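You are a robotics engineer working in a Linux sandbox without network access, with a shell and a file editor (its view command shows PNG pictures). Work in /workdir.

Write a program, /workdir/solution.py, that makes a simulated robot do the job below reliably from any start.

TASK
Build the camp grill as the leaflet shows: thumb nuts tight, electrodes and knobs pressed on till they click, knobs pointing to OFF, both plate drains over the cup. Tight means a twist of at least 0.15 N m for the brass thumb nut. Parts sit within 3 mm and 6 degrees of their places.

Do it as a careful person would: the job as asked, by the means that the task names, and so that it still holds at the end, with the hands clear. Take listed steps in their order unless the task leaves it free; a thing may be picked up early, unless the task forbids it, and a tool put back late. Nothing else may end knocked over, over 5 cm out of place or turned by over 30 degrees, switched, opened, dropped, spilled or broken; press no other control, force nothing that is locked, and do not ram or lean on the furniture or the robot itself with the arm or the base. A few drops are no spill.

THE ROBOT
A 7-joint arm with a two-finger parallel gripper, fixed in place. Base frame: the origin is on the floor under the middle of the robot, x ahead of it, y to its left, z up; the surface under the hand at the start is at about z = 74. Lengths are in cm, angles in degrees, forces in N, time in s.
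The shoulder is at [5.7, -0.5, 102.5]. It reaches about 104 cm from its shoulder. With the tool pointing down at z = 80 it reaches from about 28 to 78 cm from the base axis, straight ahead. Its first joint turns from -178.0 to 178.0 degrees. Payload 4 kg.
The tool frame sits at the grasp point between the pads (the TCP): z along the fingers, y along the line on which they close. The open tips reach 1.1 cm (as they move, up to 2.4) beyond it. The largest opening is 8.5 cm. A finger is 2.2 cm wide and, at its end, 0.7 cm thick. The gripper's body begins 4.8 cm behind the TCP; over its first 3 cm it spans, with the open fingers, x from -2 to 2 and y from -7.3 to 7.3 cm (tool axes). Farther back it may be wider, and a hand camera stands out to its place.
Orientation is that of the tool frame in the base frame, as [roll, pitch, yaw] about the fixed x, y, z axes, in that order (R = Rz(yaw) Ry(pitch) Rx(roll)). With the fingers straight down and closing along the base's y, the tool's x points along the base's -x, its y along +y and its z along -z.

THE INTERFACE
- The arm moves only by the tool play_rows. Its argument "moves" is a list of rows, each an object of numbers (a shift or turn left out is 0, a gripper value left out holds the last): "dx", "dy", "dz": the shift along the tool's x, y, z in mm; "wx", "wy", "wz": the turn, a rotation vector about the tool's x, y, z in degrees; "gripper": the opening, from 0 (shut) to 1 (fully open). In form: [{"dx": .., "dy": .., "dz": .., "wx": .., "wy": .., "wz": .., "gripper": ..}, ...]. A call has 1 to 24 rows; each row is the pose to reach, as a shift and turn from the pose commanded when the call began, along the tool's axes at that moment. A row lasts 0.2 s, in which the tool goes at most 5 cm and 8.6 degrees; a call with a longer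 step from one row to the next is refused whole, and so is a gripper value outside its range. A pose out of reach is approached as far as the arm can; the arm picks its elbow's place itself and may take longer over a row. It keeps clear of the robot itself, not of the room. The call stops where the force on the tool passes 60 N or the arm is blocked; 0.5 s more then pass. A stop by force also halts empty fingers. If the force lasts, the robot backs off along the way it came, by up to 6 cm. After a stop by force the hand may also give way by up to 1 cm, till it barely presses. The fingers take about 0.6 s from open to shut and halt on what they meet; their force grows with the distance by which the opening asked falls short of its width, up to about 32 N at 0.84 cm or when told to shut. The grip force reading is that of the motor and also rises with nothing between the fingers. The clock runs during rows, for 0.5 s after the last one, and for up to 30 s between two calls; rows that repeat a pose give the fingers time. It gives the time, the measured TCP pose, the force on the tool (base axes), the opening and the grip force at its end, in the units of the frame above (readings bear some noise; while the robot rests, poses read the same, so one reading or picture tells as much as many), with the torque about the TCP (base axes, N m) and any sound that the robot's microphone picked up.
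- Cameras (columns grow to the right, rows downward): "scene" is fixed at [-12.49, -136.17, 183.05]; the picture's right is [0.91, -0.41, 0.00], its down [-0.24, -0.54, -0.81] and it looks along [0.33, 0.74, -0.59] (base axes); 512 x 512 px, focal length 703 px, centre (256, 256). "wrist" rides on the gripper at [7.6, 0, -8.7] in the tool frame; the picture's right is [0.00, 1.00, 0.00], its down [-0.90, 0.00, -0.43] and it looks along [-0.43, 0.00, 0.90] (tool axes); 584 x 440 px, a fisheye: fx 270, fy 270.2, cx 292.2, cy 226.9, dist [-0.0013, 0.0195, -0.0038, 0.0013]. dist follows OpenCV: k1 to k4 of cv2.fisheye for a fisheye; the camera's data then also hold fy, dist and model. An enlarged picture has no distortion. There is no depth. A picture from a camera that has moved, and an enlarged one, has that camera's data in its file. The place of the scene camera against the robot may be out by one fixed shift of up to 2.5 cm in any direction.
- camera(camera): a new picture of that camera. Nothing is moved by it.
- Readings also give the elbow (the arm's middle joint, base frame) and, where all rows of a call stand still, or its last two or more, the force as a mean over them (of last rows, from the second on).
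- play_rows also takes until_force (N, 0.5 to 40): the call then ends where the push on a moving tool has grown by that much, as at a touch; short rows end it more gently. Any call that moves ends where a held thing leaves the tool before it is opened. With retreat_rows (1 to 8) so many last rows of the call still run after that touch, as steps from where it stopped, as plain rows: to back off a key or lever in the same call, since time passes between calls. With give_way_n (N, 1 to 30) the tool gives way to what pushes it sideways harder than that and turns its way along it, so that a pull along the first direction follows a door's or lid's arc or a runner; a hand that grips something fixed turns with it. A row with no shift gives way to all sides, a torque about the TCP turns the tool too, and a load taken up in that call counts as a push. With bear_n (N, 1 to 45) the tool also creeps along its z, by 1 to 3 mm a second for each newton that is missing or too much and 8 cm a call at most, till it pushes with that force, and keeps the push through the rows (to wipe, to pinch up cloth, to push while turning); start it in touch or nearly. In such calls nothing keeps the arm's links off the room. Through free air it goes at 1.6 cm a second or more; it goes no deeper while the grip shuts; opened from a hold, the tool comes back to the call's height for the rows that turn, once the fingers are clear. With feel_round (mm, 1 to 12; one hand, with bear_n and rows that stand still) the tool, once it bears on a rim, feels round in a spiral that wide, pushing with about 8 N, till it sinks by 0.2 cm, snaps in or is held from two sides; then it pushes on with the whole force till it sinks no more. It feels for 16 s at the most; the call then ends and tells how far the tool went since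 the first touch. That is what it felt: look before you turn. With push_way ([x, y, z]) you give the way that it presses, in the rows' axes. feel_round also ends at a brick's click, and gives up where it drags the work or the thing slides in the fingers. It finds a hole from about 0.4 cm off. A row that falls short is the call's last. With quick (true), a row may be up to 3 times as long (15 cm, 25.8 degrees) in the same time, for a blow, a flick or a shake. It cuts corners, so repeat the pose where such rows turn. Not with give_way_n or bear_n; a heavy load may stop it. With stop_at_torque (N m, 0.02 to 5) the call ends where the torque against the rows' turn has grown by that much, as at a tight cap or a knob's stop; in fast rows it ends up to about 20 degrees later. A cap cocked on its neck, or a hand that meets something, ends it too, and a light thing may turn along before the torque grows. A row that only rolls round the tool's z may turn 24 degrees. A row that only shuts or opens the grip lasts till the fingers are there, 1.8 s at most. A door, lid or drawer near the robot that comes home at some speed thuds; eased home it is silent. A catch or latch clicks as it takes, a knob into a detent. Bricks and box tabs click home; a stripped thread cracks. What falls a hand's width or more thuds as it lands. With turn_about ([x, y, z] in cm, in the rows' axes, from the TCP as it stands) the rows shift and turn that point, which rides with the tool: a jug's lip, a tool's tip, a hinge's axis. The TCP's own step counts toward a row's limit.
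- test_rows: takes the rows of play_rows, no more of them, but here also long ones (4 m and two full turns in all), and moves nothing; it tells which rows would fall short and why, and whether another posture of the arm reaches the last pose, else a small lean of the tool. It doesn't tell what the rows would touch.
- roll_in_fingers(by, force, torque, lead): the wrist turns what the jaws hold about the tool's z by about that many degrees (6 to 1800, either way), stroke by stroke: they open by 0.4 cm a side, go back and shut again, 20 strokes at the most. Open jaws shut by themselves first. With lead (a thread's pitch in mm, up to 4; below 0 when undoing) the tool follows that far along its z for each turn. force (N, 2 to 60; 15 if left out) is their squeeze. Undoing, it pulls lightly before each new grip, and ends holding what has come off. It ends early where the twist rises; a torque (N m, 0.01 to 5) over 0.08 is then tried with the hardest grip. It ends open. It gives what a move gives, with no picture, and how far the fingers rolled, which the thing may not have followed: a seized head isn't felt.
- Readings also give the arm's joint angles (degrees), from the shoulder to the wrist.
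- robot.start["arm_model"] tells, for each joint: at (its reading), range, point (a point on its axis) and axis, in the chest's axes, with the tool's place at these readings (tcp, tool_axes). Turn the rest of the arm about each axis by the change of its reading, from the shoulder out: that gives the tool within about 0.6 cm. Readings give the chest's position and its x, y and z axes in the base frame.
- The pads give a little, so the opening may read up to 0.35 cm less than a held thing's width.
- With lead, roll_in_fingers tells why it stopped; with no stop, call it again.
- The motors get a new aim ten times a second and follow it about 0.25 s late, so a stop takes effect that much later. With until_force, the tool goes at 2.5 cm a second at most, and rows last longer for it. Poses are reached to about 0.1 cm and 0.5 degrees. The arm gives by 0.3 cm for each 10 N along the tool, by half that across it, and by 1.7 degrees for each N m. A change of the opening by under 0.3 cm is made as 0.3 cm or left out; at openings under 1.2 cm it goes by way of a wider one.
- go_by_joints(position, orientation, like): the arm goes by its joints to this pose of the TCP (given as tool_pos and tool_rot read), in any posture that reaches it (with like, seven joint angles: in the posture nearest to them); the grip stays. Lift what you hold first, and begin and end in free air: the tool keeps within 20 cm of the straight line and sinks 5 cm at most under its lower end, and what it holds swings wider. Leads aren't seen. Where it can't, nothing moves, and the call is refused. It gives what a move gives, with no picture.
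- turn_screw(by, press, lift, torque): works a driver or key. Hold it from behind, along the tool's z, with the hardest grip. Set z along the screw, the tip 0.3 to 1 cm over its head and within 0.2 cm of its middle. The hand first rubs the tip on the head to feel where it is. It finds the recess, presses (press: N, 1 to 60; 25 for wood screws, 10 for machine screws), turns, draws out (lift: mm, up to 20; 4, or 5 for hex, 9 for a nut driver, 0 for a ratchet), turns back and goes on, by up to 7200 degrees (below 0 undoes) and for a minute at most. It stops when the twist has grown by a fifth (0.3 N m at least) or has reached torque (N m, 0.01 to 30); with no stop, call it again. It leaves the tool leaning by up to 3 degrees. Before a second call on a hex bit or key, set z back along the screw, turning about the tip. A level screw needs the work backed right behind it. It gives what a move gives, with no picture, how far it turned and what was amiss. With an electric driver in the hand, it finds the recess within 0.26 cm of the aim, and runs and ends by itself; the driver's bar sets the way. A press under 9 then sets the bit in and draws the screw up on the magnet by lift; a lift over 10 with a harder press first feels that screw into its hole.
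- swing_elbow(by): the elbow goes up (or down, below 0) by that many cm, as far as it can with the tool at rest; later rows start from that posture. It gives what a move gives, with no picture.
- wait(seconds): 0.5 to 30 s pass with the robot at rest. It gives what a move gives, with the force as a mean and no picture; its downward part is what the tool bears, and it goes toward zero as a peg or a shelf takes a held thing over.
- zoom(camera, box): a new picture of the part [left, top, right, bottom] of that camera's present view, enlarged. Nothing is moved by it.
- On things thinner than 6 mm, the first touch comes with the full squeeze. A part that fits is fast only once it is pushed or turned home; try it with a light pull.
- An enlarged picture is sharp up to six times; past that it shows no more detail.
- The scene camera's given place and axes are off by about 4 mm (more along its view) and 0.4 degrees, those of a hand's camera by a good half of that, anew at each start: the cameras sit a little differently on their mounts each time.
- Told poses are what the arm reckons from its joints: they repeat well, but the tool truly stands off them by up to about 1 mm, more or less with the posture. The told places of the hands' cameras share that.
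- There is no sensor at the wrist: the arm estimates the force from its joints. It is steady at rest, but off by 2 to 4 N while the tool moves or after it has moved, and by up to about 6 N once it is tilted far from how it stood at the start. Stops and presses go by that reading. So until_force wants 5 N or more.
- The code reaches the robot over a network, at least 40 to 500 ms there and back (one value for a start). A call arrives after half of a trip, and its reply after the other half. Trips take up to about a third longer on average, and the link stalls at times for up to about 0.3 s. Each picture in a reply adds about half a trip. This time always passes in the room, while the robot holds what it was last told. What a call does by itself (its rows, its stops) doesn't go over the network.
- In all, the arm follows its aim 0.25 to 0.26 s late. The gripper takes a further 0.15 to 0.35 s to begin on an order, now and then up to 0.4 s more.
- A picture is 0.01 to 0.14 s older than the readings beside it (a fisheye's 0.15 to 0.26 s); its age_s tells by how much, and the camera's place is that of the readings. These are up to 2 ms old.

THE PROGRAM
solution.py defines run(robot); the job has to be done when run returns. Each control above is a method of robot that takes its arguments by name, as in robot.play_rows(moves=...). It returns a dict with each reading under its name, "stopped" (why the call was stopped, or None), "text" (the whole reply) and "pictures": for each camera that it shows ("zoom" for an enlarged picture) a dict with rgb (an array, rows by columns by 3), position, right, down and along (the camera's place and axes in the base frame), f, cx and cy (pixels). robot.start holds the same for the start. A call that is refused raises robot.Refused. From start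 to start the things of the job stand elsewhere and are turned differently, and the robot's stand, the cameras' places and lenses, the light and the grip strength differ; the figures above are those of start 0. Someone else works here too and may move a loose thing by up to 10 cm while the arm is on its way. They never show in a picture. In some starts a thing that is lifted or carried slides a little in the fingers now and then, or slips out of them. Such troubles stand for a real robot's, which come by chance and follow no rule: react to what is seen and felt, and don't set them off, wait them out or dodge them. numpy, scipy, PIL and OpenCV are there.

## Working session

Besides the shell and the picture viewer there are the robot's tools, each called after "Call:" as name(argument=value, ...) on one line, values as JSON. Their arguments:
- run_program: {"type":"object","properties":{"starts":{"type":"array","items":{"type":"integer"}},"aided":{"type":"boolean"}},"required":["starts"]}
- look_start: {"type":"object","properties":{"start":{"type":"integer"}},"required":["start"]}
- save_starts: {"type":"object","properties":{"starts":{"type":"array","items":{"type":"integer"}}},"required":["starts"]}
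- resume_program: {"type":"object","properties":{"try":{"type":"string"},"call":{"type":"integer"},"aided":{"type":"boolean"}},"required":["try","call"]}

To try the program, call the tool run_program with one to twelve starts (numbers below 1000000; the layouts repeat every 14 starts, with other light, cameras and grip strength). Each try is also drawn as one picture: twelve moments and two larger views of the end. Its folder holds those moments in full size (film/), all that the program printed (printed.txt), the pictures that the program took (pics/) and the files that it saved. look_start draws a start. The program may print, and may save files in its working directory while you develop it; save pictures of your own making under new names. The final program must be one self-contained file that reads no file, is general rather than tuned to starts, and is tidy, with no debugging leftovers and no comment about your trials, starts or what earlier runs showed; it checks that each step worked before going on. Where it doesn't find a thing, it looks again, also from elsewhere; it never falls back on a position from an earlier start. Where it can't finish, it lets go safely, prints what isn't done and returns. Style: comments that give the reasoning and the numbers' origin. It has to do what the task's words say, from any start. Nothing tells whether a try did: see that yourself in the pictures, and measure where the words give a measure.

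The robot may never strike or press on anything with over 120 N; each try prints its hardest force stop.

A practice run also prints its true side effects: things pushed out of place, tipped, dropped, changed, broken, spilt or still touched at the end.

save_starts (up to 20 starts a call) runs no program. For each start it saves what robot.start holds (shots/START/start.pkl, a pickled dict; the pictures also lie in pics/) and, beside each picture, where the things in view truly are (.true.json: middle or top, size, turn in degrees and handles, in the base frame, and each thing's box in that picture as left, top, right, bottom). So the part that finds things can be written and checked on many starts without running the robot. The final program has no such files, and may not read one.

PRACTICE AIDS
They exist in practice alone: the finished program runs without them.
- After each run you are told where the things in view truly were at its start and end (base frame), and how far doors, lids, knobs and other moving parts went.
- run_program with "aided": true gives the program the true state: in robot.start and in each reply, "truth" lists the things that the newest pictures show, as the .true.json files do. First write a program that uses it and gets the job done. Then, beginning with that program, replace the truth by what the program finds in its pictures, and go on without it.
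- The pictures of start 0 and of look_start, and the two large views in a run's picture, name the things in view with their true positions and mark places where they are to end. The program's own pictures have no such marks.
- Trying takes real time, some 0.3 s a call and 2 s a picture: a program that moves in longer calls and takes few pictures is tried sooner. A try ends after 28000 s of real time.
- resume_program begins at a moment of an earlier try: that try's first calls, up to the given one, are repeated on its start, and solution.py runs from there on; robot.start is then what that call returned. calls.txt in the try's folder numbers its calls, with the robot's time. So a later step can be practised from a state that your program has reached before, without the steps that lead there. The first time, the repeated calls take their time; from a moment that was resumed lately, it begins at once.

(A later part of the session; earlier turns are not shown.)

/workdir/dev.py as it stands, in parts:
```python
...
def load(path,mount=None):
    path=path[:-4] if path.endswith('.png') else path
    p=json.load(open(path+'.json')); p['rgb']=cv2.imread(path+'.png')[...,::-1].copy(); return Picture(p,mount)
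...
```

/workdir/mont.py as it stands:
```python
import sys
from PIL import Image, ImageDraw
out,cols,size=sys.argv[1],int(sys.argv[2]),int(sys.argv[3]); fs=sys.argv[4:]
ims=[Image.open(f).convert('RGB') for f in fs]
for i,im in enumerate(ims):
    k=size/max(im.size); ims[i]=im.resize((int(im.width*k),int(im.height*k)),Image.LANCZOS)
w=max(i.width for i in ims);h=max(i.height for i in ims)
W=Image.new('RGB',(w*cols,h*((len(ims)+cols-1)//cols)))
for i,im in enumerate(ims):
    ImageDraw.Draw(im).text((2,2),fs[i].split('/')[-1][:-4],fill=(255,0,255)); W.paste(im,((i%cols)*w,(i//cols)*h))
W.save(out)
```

```bash
cd /workdir && cat src/b_shapes.py; cat src/e_world.py
```

```text
# ---------------------------------------------------------------- the kit, as measured in enlarged pictures
# The box's frame has its origin on the table under the box's middle, x to the right and y to the back.

BURNER_X, BURNER_Z, STUD_Y, STUD_TOP = 7.7, 4.0, 7.72, 5.4
SOCKET_X, SOCKET_Y, SOCKET_TOP = 3.0, 0.11, 3.63
STEM_X, STEM_Y, STEM_TOP, DECK_TOP = 9.2, -9.5, 7.18, 5.32
SADDLE_TOP, FENCE_TOP, RIM_TOP, RECESS_Y, RECESS_FLOOR = 4.4, 5.0, 7.5, -8.73, 3.4
SIDE_SLOT_X, SIDE_SLOT_Y, BACK_SLOT_Y, CLIP_FLOOR, CLIP_TOP = 16.06, 2.71, 12.26, 4.0, 6.0
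TAB_HOLE_Y, BLOCK_HOLE_X, BLOCK_TOP, RACK_FLOOR, RACK_PITCH = 5.9, 2.2, 1.8, 0.6, 3.5
PORTS = [pose(rot(EY, side)) @ flat_pose(0, 0.7 * i - 4.95, 0.9) for i in range(12) for side in (-32, 32)]


def box_shape():
    solids = [block(-15.5, 15.5, -6.3, 11.7, 1.63, 2.13), block(-0.3, 0.3, -6.02, 11.42, 2.13, RIM_TOP),
              block(-15.5, 15.5, -6.3, -6.02, 2.13, RIM_TOP), block(-15.5, 15.5, 11.42, 11.7, 2.13, RIM_TOP),
              block(-2.9, 2.9, -10.75, -6.72, 1.63, RECESS_FLOOR), block(-2.9, 2.9, -12.3, -10.75, 1.63, 4.58),
              block(-2.9, 2.9, -6.72, -6.3, 1.63, 4.58)]
    marks = []
    for s in (-1, 1):
        x = s * BURNER_X
        solids += [block(s * 15.22, s * 15.5, -6.3, 11.7, 2.13, RIM_TOP), block(s * 2.9, s * 15.5, -12.3, -6.3, 1.63, DECK_TOP),
                   lathe([(0.8, 2.13), (0.8, 3.85)], x, STUD_Y), lathe([(0.25, 3.85), (0.25, STUD_TOP)], x, STUD_Y, count=16),
                   lathe([(0.8, 2.13), (0.8, SOCKET_TOP)], s * SOCKET_X, SOCKET_Y)]
        solids.append(prism([(0.4 * towards(a))[:2] + (s * STEM_X, STEM_Y) for a in range(-45, 226, 27)], DECK_TOP, STEM_TOP))
        marks.append(mark(circle(s * SOCKET_X, SOCKET_Y, SOCKET_TOP, 0.39, 16), EZ))
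        for inner, outer, end in ((-3.51, -4.85, -5.13), (3.73, 5.07, 5.35)):  # the saddles and their fences
            solids.append(block(x - 1, x + 1, inner, outer, 2.13, 3.12))
            for u in (-1, 1):
                solids += [block(x + u, x + u * 2.81, inner, outer, 2.13, SADDLE_TOP),
                           block(x + u * 2.52, x + u * 2.81, inner, end, SADDLE_TOP, FENCE_TOP),
                           block(x + u * 1.41, x + u * 2.52, outer, end, SADDLE_TOP, FENCE_TOP)]
        for a, b, end in ((-3.19, -1.42, -3.49), (8.61, 6.83, 8.91)):  # each clip has two cheeks and an end
            solids += [block(s * 15.5, s * 15.82, a, b, 3, CLIP_TOP), block(s * 16.3, s * 16.57, a, b, 3, CLIP_TOP),
                       block(s * 15.5, s * 16.57, a, end, 3, CLIP_TOP)]
        solids += [block(s * 7.21, s * 9, 11.7, 12.02, 3, CLIP_TOP), block(s * 7.21, s * 9, 12.5, 12.77, 3, CLIP_TOP),
                   block(s * 9, s * 9.3, 11.7, 12.77, 3, CLIP_TOP)]
    return Shape(solids, marks, 0.25)


def burner_shape():
    tab = [(-1.1, 3.5), (1.1, 3.5), (1.1, 6.6), (0.6, 7.1), (-0.6, 7.1), (-1.1, 6.6)]
    solids = [lathe([(0.9, -7.15), (0.9, 3.3), (0.39, 4.1)], along_y=True), prism(tab, -0.2, 0.2)]
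    marks = [mark(circle(0, TAB_HOLE_Y, s * 0.2, 0.365, 16), s * EZ) for s in (-1, 1)]
    marks += [mark(circle(0, 0, -6.25, 0.91)[:, [0, 2, 1]], circle(0, 0, 0, 1)[:, [0, 2, 1]])]  # the edge of the brass ring
    marks += [mark(apply(T, circle(0, 0, 0, 0.1, 6)), T[:3, 2]) for T in PORTS]
    return Shape(solids, marks, 0.15)


def plate_shape(drain_side):
    s = drain_side
    solids = [block(-7.55, 7.55, -8.27, 9.5, 0.8, 1.1), block(-7.55, 7.55, 9.15, 9.5, 1.1, 2.7),
              block(-7.55, -7.2, -8.27, 9.5, 1.1, 2.7), block(7.2, 7.55, -8.27, 9.5, 1.1, 2.7),
              block(-s * 7.55, s * 4.73, -8.27, -7.92, 1.1, 2.7), block(s * 4.92, s * 7.06, -9.46, -8.27, 0.8, 1.1)]
    solids += [block(a * 7.25, a * 5.75, y, y - np.sign(y) * 1.5, 0, 0.8, drawn=False) for a in (-1, 1) for y in (-7.97, 9.2)]
    solids += [block(x - 0.27, x + 0.27, -5.9, 8.2, 1.1, 1.45) for x in 1.6 * (np.arange(8) - 3.5) if s < 0]
    return Shape(solids, (), 0.25)


def nut_shape():
    a = np.arange(36) * np.pi / 18
    lobes = prism((1.08 + 0.14 * np.cos(6 * a))[:, None] * np.c_[np.cos(a), np.sin(a)], 0.8, 1.95)
    return Shape([lathe([(0.75, 0), (0.75, 0.8)]), lobes], [mark(circle(0, 0, 1 + s, 0.335, 16), s * EZ) for s in (-1, 1)], 0.08)


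def knob_shape():
    bar = [(-0.57, -1.63), (0.57, -1.63), (0.57, 1.08), (0, 1.75), (-0.57, 1.08)]
    return Shape([lathe([(1.91, 0), (1.91, 0.9), (1.5, 1.69)], count=32), prism(bar, 1.69, 2.75)],
                 [mark([(-0.3, 0.45, 2.75), (0.3, 0.45, 2.75), (0, 1.4, 2.75)], EZ), mark(circle(0, 0, 0, 0.38, 16), -EZ)], 0.1)


def tent_shape():
    skirt, roof = [(2.41, 0), (2.41, 1.08), (2.21, 0.95), (2.21, 0)], [(2.41, 1.08), (0, 2.15), (0, 1.93), (2.21, 0.95)]
    return Shape([prism(np.multiply(outline, (s, 1)), -4.85, 4.85, (0, 2, 1)) for outline in (skirt, roof) for s in (-1, 1)], (), 0.15)


def cup_shape():
    walls = [block(s * 2.52, s * 2.8, -1.9, 1.9, 0.3, 3.6) for s in (-1, 1)] + \
            [block(-2.52, 2.52, s * 1.62, s * 1.9, 0.3, 3.6) for s in (-1, 1)]
    return Shape([block(-2.8, 2.8, -1.9, 1.9, 0, 0.3)] + walls, (), 0.15)


def guard_sheet(half, y=0.0, z=0.0):
    outline = np.array([(-half, 0), (half, 0), (half, 6.8), (half - 1.2, 8), (1.2 - half, 8), (-half, 6.8)])
    return prism(outline + (0, z), y - 0.15, y + 0.15, (0, 2, 1))


def guard_shape(half):
    """Seen edge on, only the short edges across the sheet tell where it ends, so they are given more weight."""
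    sheet = guard_sheet(half)
    short = sheet.edges[np.abs(sheet.edges[:, 0, 1] - sheet.edges[:, 1, 1]) > 0.2]
    return Shape([sheet], [short] * 5, 0.2)


def rack_solids():
    spans = ((-4.82, -3.7), (-3.3, -0.2), (0.2, 3.3), (3.7, 4.82))
    return [block(-5.5, 5.5, -4.82, 4.82, 0, RACK_FLOOR)] + [block(s * 3.2, s * 4.8, a, b, RACK_FLOOR, 2.05) for s in (-1, 1) for a, b in spans]


SHAPES = {
    'box': box_shape(),
    'burner': burner_shape(),
    'nut': nut_shape(),
    'electrode': Shape([lathe([(0.24, -1.3), (0.32, -1.05), (0.32, 0)], count=16), lathe([(0.65, 0), (0.65, 1.7), (0.4, 2.0)]),
                        lathe([(0.08, 2.0), (0.08, 2.8)], count=6)], (), 0.08),
    'tent': tent_shape(),
    'knob': knob_shape(),
    'cup': cup_shape(),
    'flat plate': plate_shape(1),
    'ribbed plate': plate_shape(-1),
    'back guard': guard_shape(8.9),
    'side guard': guard_shape(5.8),
    'rack': Shape(rack_solids(), (), 0.15),
    'full rack': Shape(rack_solids() + [guard_sheet(half, i * RACK_PITCH, RACK_FLOOR) for i, half in ((-1, 8.9), (0, 5.8), (1, 5.8))], (), 0.25),
    'block': Shape([block(-4.2, 4.2, -2, 2, 0, BLOCK_TOP)],
                   [mark(circle(s * BLOCK_HOLE_X, 0, BLOCK_TOP, 0.42, 16), EZ) for s in (-1, 1)], 0.15),
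    'cradle': Shape([block(-5, 5, -6, 6, 0, 0.55)] + [block(a, b, y - 0.4, y + 0.4, 0.55, 1.38) for y in (-3, 3)
                                                      for a, b in ((-4.4, -3.47), (-1.55, 1.55), (3.47, 4.4))], (), 0.2),
    'table edge': Shape([block(-60, 60, 0, 5, -0.1, -0.05, drawn=False)], [mark([(-60, 0, 0), (60, 0, 0)], EZ)], 1.0),
    'leaflet': Shape([prism([(0, 0), (15.25, 26.4), (15.5, 26.25), (0.25, -0.15)], -20.9, 20.9, (1, 2, 0))], (), 1.0),
}


# ---------------------------------------------------------------- the hand (tool frame), from its pictures

FULL_OPENING, PAD_LENGTH = 8.53, 3.76


def tip(opening):
    """How far the pads reach beyond the TCP: they swing on links 5.7 cm long, and reach 1.1 cm when open."""
    return np.sqrt(5.715 ** 2 - (3.7 - (FULL_OPENING - opening) / 2) ** 2) - 3.256


def pads_shape(opening):
    """Each pad is a layer of rubber on a light metal plate."""
    end, half = tip(opening), opening / 2 + 0.01
    outline = [(-1.1, end - PAD_LENGTH), (1.1, end - PAD_LENGTH), (1.1, end - 0.35), (0.75, end), (-0.75, end), (-1.1, end - 0.35)]
    return Shape([prism(outline, s * (half + a), s * (half + b), (0, 2, 1)) for s in (-1, 1) for a, b in ((0, 0.156), (0.156, 0.665))], (), 0.08)


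@functools.lru_cache(64)
def hand_shape(opening):
    """The palm and the fingers: all of the hand that its camera sees."""
    end, half = tip(opening), opening / 2
    solids = [block(-1.6, 1.6, -3.8, 3.8, -9, -4.8)]
    for s in (-1, 1):
        knuckle = [(half + 0.4, end - 3.6), (half + 1.9, end - 3.6), (half + 3.2, end - 5.2), (6.2 + 0.16 * half, -7), (6.2, -9.5), (0.5, -7)]
        solids += [block(-1.1, 1.1, s * half, s * (half + 0.7), end - PAD_LENGTH, end),
                   block(-0.75, 0.75, s * (half + 0.7), s * (half + 1.4), end - PAD_LENGTH, end - 0.6),
                   prism(np.array(knuckle) * [s, 1], -1.5, 1.5, (1, 2, 0))]
    return Shape(solids, (), 1.0)


# Behind the fingers: the palm, the gripper's body, the wrist, a plug's housing, and two cameras.
WRIST = Shape([block(-2, 2, -3.8, 3.8, -9, -4.8), lathe([(3.8, -14), (3.8, -8.7)], count=12), lathe([(4.7, -36), (4.7, -14)], count=12),
               block(-5.3, -3.3, -1.6, 1.6, -12, -8.7), block(3.3, 7.7, -4.3, 4.3, -17, -14.5),
               prism([(3.3, -12), (9.8, -12), (9.8, -8), (8.6, -8), (3.3, -9.2)], -2.2, 2.2, (0, 2, 1))], (), 1.0)


# ---------------------------------------------------------------- what stands where, and what the hand may touch

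def cloud(shape, spacing):
    """Points all over a shape, from the lines between the corners of each solid."""
    points = []
    for solid in shape.solids:
        corners = solid.corners[::1 + len(solid.corners) // 40]
        shares = np.linspace(0, 1, int(2 * solid.radius / spacing) + 2)[:, None, None, None]
        points.append((corners[:, None] * shares + corners[None] * (1 - shares)).reshape(-1, 3))
    points = np.concatenate(points)
    first = np.unique(np.floor(points / spacing), axis=0, return_index=True)[1]
    return np.r_[points[first], shape.corners]


@functools.lru_cache(64)
def finger_cloud(opening):
    return cloud(Shape(hand_shape(opening).solids[1:], (), 5.0), 0.45)


@functools.lru_cache(16)
def thing_cloud(kind):
    return cloud(SHAPES[kind], 1.5)


WRIST_CLOUD = cloud(WRIST, 1.5)


class Relief:
    """The height of everything on the table, as maps in which the things are grown sideways by a few margins."""
    CELL, LOW, SIZE = 0.2, np.array([-60.0, -120.0]), (950, 1200)
    MARGINS = (0.8, 0.4, 0.0)

    def __init__(self, things, edge):
        self.level = level = edge[2, 3]
        heights = np.full(self.SIZE, level, np.float32)
        # In front of the table there is open air, but for the robot's stand, whose corners are 22 cm from its middle.
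        air = apply(edge, [(-82, 0, 0), (82, 0, 0), (82, -45, 0), (-82, -45, 0)])
        cv2.fillConvexPoly(heights, np.int32(self.cells(air)[:, ::-1]), level - 20)
        cv2.circle(heights, self.cells(np.zeros(2))[::-1].tolist(), round(28 / self.CELL), level, -1)
        for thing in things:
            for solid in thing.shape.solids:
                cells = (apply(thing.pose, solid.corners)[:, :2] - self.LOW) / self.CELL
                (i0, j0), (i1, j1) = np.clip([cells.min(0), cells.max(0) + 2], 0, self.SIZE).astype(int)
                normals = solid.planes[:, :3] @ thing.pose[:3, :3].T
                room = (normals @ thing.pose[:3, 3] - solid.planes[:, 3] + 0.03
                        - (self.LOW + self.CELL * np.mgrid[i0:i1, j0:j1].transpose(1, 2, 0)) @ normals[:, :2].T)
                slope = np.where(np.abs(normals[:, 2]) < 1e-4, 1e-4, normals[:, 2])
                top, bottom = (room / slope)[..., slope > 0].min(-1), (room / slope)[..., slope < 0].max(-1)
                heights[i0:i1, j0:j1] = np.maximum(heights[i0:i1, j0:j1], np.where(top > bottom, top, 0))
        self.maps = {margin: cv2.dilate(heights, cv2.getStructuringElement(cv2.MORPH_ELLIPSE, (2 * round(margin / self.CELL) + 1,) * 2))
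                     for margin in (*self.MARGINS, 1.6)}

    def cells(self, points):
        return np.clip(np.rint((points[..., :2] - self.LOW) / self.CELL), 0, np.subtract(self.SIZE, 1)).astype(int)

    def under(self, points, margin):
        cells = self.cells(points)
        return self.maps[margin][cells[..., 0], cells[..., 1]]

    def above(self, points, margin):
        """How far the lowest of these points is above what lies under it."""
        return float((points[:, 2] - self.under(points, margin)).min(initial=99))

    def room(self, T, opening):
        """The margin that the fingers have round them at this pose, or None where the hand would touch."""
        wrist = apply(T, WRIST_CLOUD)
        # The low wooden stands, up to 2 cm high, may be missing from the maps.
        if self.above(wrist[wrist[:, 2] < self.level + 2], 0.8) > 5 and self.above(wrist, 0.8) > 0.2:
            fingers = apply(T, finger_cloud(round(opening, 1)))
            return next((margin for margin in self.MARGINS if self.above(fingers, margin) > -0.02), None)


# What is on the table besides the box, the large things first: they are found most surely, and hide the others.
KIT = {'leaflet': 1, 'flat plate': 1, 'ribbed plate': 1, 'back guard': 1, 'side guard': 2, 'tent': 2, 'knob': 2, 'burner': 2, 'cup': 1,
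       'block': 1, 'nut': 2, 'electrode': 2, 'cradle': 1}
GUARDS = ('back guard', 'side guard')
STANDS = ('rack', 'cradle', 'block')
# Under these scores, about a third of what the thing itself gets, a find is taken for clutter.
LIKELY = collections.defaultdict(lambda: 0.18, {'full rack': 0.06, 'side guard': 0.25, 'back guard': 0.25, 'knob': 0.1, 'cup': 0.08, 'nut': 0.12,
                                                'electrode': 0.12, 'cradle': 0.016})


class World:
    def __init__(self, box, wood, overview):
        self.box, self.level, self.wood = box, box.pose[2, 3], wood
        self.things = [box]
        self.misses = []  # places where a part was thought to be and was not
        self.strokes = []  # from where parts have been drawn, and by how much
        self.lost = {}  # for each kind, where one of it was last known to be, or may have been glimpsed
        self.table = overview.table(box.middle)
        overview.keep_to(self.table)
        self.bare, self.plain = overview.bare_places()
        # The middle of the table's edge on the robot's side, with y inward.
        near_side = min((self.table + np.roll(self.table, 1, axis=0)) / 2, key=np.linalg.norm)
        self.edge = flat_pose(*near_side, self.level, heading(self.table.mean(0) - near_side) - 90)
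        self.edge = fit(SHAPES['table edge'], self.edge, overview.pictures, in_axes(self.edge, [(0, 0.4, 0, 0, 0, 0), (0, 0, 0, 0, 0, 0.4)]))[0]

    def all(self, kind):
        return [thing for thing in self.things if thing.kind == kind]

    def loose(self, kinds):
        return [thing for thing in self.things if thing.kind in kinds and not thing.placed]

    def lacks(self, kind):
        return KIT[kind] - len(self.all(kind))

    def doubt(self, thing):
        return sum(np.linalg.norm(thing.middle - miss) < 1.5 for miss in self.misses)

    def has_tried(self, thing, by):
        """Whether much the same stroke has been made from here before; as the thing is here again, it led nowhere."""
        return any(np.linalg.norm(thing.middle - middle) < 1.2 and np.linalg.norm(by - stroke) < 1.5 for middle, stroke in self.strokes)

    def lose(self, thing):
        self.things.remove(thing)
        self.lost[thing.kind] = thing.middle

    def racked(self):
        return [guard for guard in self.loose(GUARDS) for rack in self.all('rack')
                if angle(guard.pose[:3, 2], EZ) < 10 and np.linalg.norm((guard.pose - rack.pose)[:3, 3]) < 5]

    def riders(self, base):
        return self.racked() if base.kind == 'rack' else [thing for thing in self.things if thing.placed and base is self.box]

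    def assembly(self, base):
        """The box with all that is fitted to it, as one thing; in the end little of the box itself is left to see."""
        whole = Thing(base.kind, base.pose)
        whole.parts = self.riders(base) + [base]
        if whole.parts[1:]:
            whole.shape = Shape([Solid(apply(inv(base.pose) @ part.pose, solid.rings), solid.drawn)
                                 for part in whole.parts for solid in part.shape.solids], (), 0.25)
        return whole

    def shift(self, base, T):
        """Moves the box with what is fitted to it, or the rack with its guards."""
        for thing in self.riders(base) + [base]:
            thing.pose = T @ inv(base.pose) @ thing.pose

    def on_table(self, points, margin):
        """Which points lie over the table, were it larger by a margin."""
        sides = self.table[[1, 3]] - self.table[0]
        return (np.abs((points[..., :2] - self.table.mean(0)) @ unit(sides).T) < np.linalg.norm(sides, axis=1) / 2 + margin).all(-1)

    def relief(self, *without):
        return Relief([thing for thing in self.things if thing not in without], self.edge)

    def take_stock(self, overview):
        """Adds to the list those of the missing things that an overview shows."""
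        overview.keep_to(self.table)
        for thing in self.things:
            if thing.kind not in ('rack', 'cradle'):
                overview.remove(thing)
        for kind in filter(self.lacks, KIT):
            look = 'plate' if 'plate' in kind else 'full rack' if kind == 'back guard' and self.lacks('side guard') == 2 else kind
            found = recognise(overview, look, (2 if look == 'plate' else self.lacks(kind)) + bool(self.misses))
            for score, thing in sorted(((score * 0.6 ** self.doubt(thing), thing) for score, thing in found), key=lambda x: -x[0]):
                log('found', thing.kind, thing.pose[:2, 3], heading(thing.pose[:3, 0]), score)
                if score > LIKELY[look] and self.lacks(kind if look == 'full rack' else thing.kind):
                    overview.remove(thing)
                    if look == 'full rack':
                        self.things = [t for t in self.things if t.kind != 'rack'] + [Thing(part, thing.pose @ T) for part, T in IN_RACK]
                    else:
                        self.things.append(thing)
                elif score > LIKELY[look] / 2:
                    self.lost.setdefault(kind, thing.middle)


def lowered(path, relief, points, load):
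    """The same way, no higher than need be, lest a slip end in a long fall. 4 cm still clears any loose part that is not on the maps."""
    heights = np.array([T[2, 3] for T in path])
    spare = [0] + [min(relief.above(apply(T, points), 1.6) - 1.7, apply(T, load)[:, 2].min() - relief.level - 4) for T in path[1:-1]] + [0]
    steps = np.arange(len(path))
    needed = (heights - spare - 0.8 * np.abs(steps[:, None] - steps)).max(1)  # with ramps up to what is high
    return [shifted(T, by * EZ) for T, by in zip(path, np.minimum(needed - heights, 0))]


def route(model, relief, start, goal, opening, load):
    """Finely spaced poses from start to goal: up, round the robot and down, as low and as direct as is clear.

    load holds the points of a carried thing in the tool frame.
    """
    a, b = model.polar(start), model.polar(goal)
    points = np.r_[WRIST_CLOUD, finger_cloud(round(opening, 1))[::6], load]
    # Near its ends the way may be as tight as the ends themselves are.
    ends = [(T, min(1.5, relief.above(apply(T, points), 1.6)) - 0.1) for T in (start, goal)]
    far = max(a[1], b[1])
    radii = [far] + [r for r in (far - 3, 64, 52, 42) if 40 < r < far]
    # Close to the robot the hand cannot go high, so the way may also have to slant outward.
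    ways = itertools.product((0, 1.5, 3, 6, 10, 15, 22), radii, [0] + [r for r in (33, 40) if r > min(a[1], b[1])])
    for rise, radius, inner in sorted(ways, key=lambda x: x[0] + (far - x[1]) / 2 + x[2] / 10):
        tops = [np.r_[v[0], max(inner, min(v[1], radius)), max(a[2], b[2]) + rise, v[3:]] for v in (a, b)]
        for top in tops:
            top[3:5] *= 1 if radius > min(60, far - 1) else 0.4
        stops = [a, *tops, b]
        path = [start] + [model.from_polar(u + (v - u) * t) for u, v in zip(stops, stops[1:])
                          for t in np.linspace(0, 1, int(np.abs((v - u) / [2, 1.5, 1.5, 3, 3, 6]).max()) + 2)[1:]]
        path = lowered(path, relief, points, load) if len(load) else path
        least = min(0, model.ease(start), model.ease(goal)) - 1
        if all(model.ease(T) > least and relief.above(apply(T, points), 1.6) >
               min([1.5] + [gap for end, gap in ends if np.linalg.norm((T - end)[:2, 3]) < 1]) for T in path):
            return path
    raise Trouble('there is no clear way')
```

```bash
cd /workdir && ls runs/051_start120 | head -20; cat runs/051_start120/pics/679_zoom.json; echo; cat runs/051_start120/pics/000_wrist.json; echo; cat runs/051_start120/printed.txt | tail -30; grep -n "STEPS" -A22 src/f_plans.py | head -60; sed -n 1,40p src/d_finder.py
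```

```text
calls.txt
film
film.png
pics
printed.txt
solution.py
{"position": [54.75, -17.21, 102.58], "right": [-0.0325, -0.9995, 0.0039], "down": [-0.9867, 0.0327, 0.1591], "along": [-0.1592, 0.0014, -0.9873], "f": 681.2, "cx": 302.9, "cy": 306.4, "age_s": 0.171}
{"position": [36.85, -31.49, 114.49], "right": [0.0002, 1.0, 0.0011], "down": [0.903, -0.0007, 0.4296], "along": [0.4296, 0.0009, -0.903], "f": 270.0, "cx": 292.2, "cy": 226.9, "fy": 270.2, "dist": [-0.0013, 0.0195, -0.0038, 0.0013], "model": "fisheye", "age_s": 0.18}
Done: burners on their studs
Done: thumb nuts tight
Done: electrodes clicked in
Done: heat tents on their saddles
Done: knobs clicked on at OFF
Done: drip cup in its recess
Done: plates draining over the cup
Done: wind guards in their clips
The grill is built.
186:STEPS = {
187-    'burners on their studs': [('burner', flat_pose(s * BURNER_X, STUD_Y - TAB_HOLE_Y, BURNER_Z)) for s in (-1, 1)],
188-    'thumb nuts tight': [('nut', flat_pose(s * BURNER_X, STUD_Y, BURNER_Z + 0.2)) for s in (-1, 1)],
189-    'electrodes clicked in': [('electrode', flat_pose(s * SOCKET_X, SOCKET_Y, SOCKET_TOP)) for s in (-1, 1)],
190-    'heat tents on their saddles': [('tent', flat_pose(s * BURNER_X, 0.11, SADDLE_TOP)) for s in (-1, 1)],
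191-    'knobs clicked on at OFF': [('knob', flat_pose(s * STEM_X, STEM_Y, DECK_TOP + 0.53)) for s in (-1, 1)],
192-    'drip cup in its recess': [('cup', flat_pose(0, RECESS_Y, RECESS_FLOOR))],
193-    'plates draining over the cup': [(kind, flat_pose(s * 7.7, 2.08, RIM_TOP - 0.8)) for kind, s in (('flat plate', -1), ('ribbed plate', 1))],
194-    'wind guards in their clips': [('back guard', flat_pose(0, BACK_SLOT_Y, CLIP_FLOOR))] +
195-                                  [('side guard', flat_pose(s * SIDE_SLOT_X, SIDE_SLOT_Y, CLIP_FLOOR, 90)) for s in (-1, 1)],
196-}


# ---------------------------------------------------------------- finding things by colour, in views laid flat

def ramp(x, low, high):
    return np.clip((x - low) / (high - low), 0, 1)


def outline_of(picture, solids, T):
    """A mask of the pixels that these solids cover."""
    mask = np.zeros(picture.rgb.shape[:2], np.uint8)
    for solid in solids:
        ends = solid.corners[:, None], solid.corners[None]
        points = np.concatenate([(ends[0] + (ends[1] - ends[0]) * t).reshape(-1, 3) for t in (0.25, 0.5, 1)]) \
            if len(solid.corners) <= 12 else solid.corners
        cv2.fillConvexPoly(mask, cv2.convexHull(picture.pixel(apply(T, points)).clip(-3000, 3000).astype(np.int32)), 1)
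    return mask


def covered_by(picture, shape, T, margin):
    """A mask of the pixels within a margin of a shape, which may reach behind the camera; every third ray is tested."""
    rows, columns = np.indices(picture.rgb.shape[:2])[:, 1::3, 1::3]
    far = picture.eye + 200 * picture.ray(np.c_[columns.ravel(), rows.ravel()])
    mask = shape.hides(apply(inv(T), far), apply(inv(T), picture.eye)).reshape(rows.shape).astype(np.uint8)
    return cv2.dilate(cv2.resize(mask, picture.rgb.shape[1::-1]), np.ones((2 * margin + 1,) * 2)) > 0


def log_colours(picture):
    r, g, b = np.log(picture.rgb.astype(np.float32) + 3).transpose(2, 0, 1)
    return g, r - g, b - g


def wood_colour(pictures):
    """The table's colour: that of the lighter half of all warm pixels, as the floor is of a darker wood."""
    g, red, blue = np.concatenate([np.reshape(log_colours(p), (3, -1))[:, ::7] for p in pictures], axis=1)
    warm = (red - blue > 0.45) & (blue < -0.25)
    warm &= g >= np.median(g[warm])
    return np.median([g[warm], red[warm], blue[warm]], axis=1)
```

```bash
cd /workdir && cat > t120.py <<'E'
from dev import *
log=lambda *a:None
run='051_start120'
def L(n): return load(f'runs/{run}/pics/{n:03d}_zoom.png')
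s=pickle.load(open('shots/8/start.pkl','rb'))
w=load(f'runs/{run}/pics/000_wrist.png')
print(s['tool_pos'],s['tool_rot'],w.eye)
for n in (643,650,657,659,661,663,672,679,681):
    p=L(n); print(n,p.eye,p.told[:3,2],p.focal,p.rgb.shape)
E
python3 t120.py; python3 mont.py pics/m.jpg 3 520 $(for n in 643 650 657 659 661 663 672 679 681; do echo runs/051_start120/pics/${n}_zoom.png; done)
```

```text
[46.66, -3.79, 108.51] [-179.9, 0.0, -179.9] [ 36.85 -31.49 114.49]
643 [ 59.37 -20.13  99.22] [-0.43   0.017 -0.903] [422.7 422.7] (584, 584, 3)
650 [ 59.95 -20.   100.02] [-0.405  0.02  -0.914] [457.2 457.2] (584, 584, 3)
657 [ 59.95 -17.33 101.1 ] [-0.405  0.008 -0.914] [715.7 715.7] (584, 584, 3)
659 [ 60.19 -10.3  101.09] [-0.405  0.007 -0.914] [672.7 672.7] (584, 584, 3)
661 [ 62.14 -17.34  99.68] [-0.641  0.019 -0.767] [573.3 573.3] (584, 584, 3)
663 [ 62.3  -10.33  99.69] [-0.64   0.019 -0.768] [518.3 518.3] (584, 584, 3)
672 [ 55.49 -19.93 101.15] [-0.181  0.005 -0.983] [394.2 394.2] (584, 584, 3)
679 [ 54.75 -17.21 102.58] [-0.159  0.001 -0.987] [681.2 681.2] (584, 584, 3)
681 [ 55.04 -10.27 102.51] [-0.159  0.001 -0.987] [654.2 654.2] (584, 584, 3)
```

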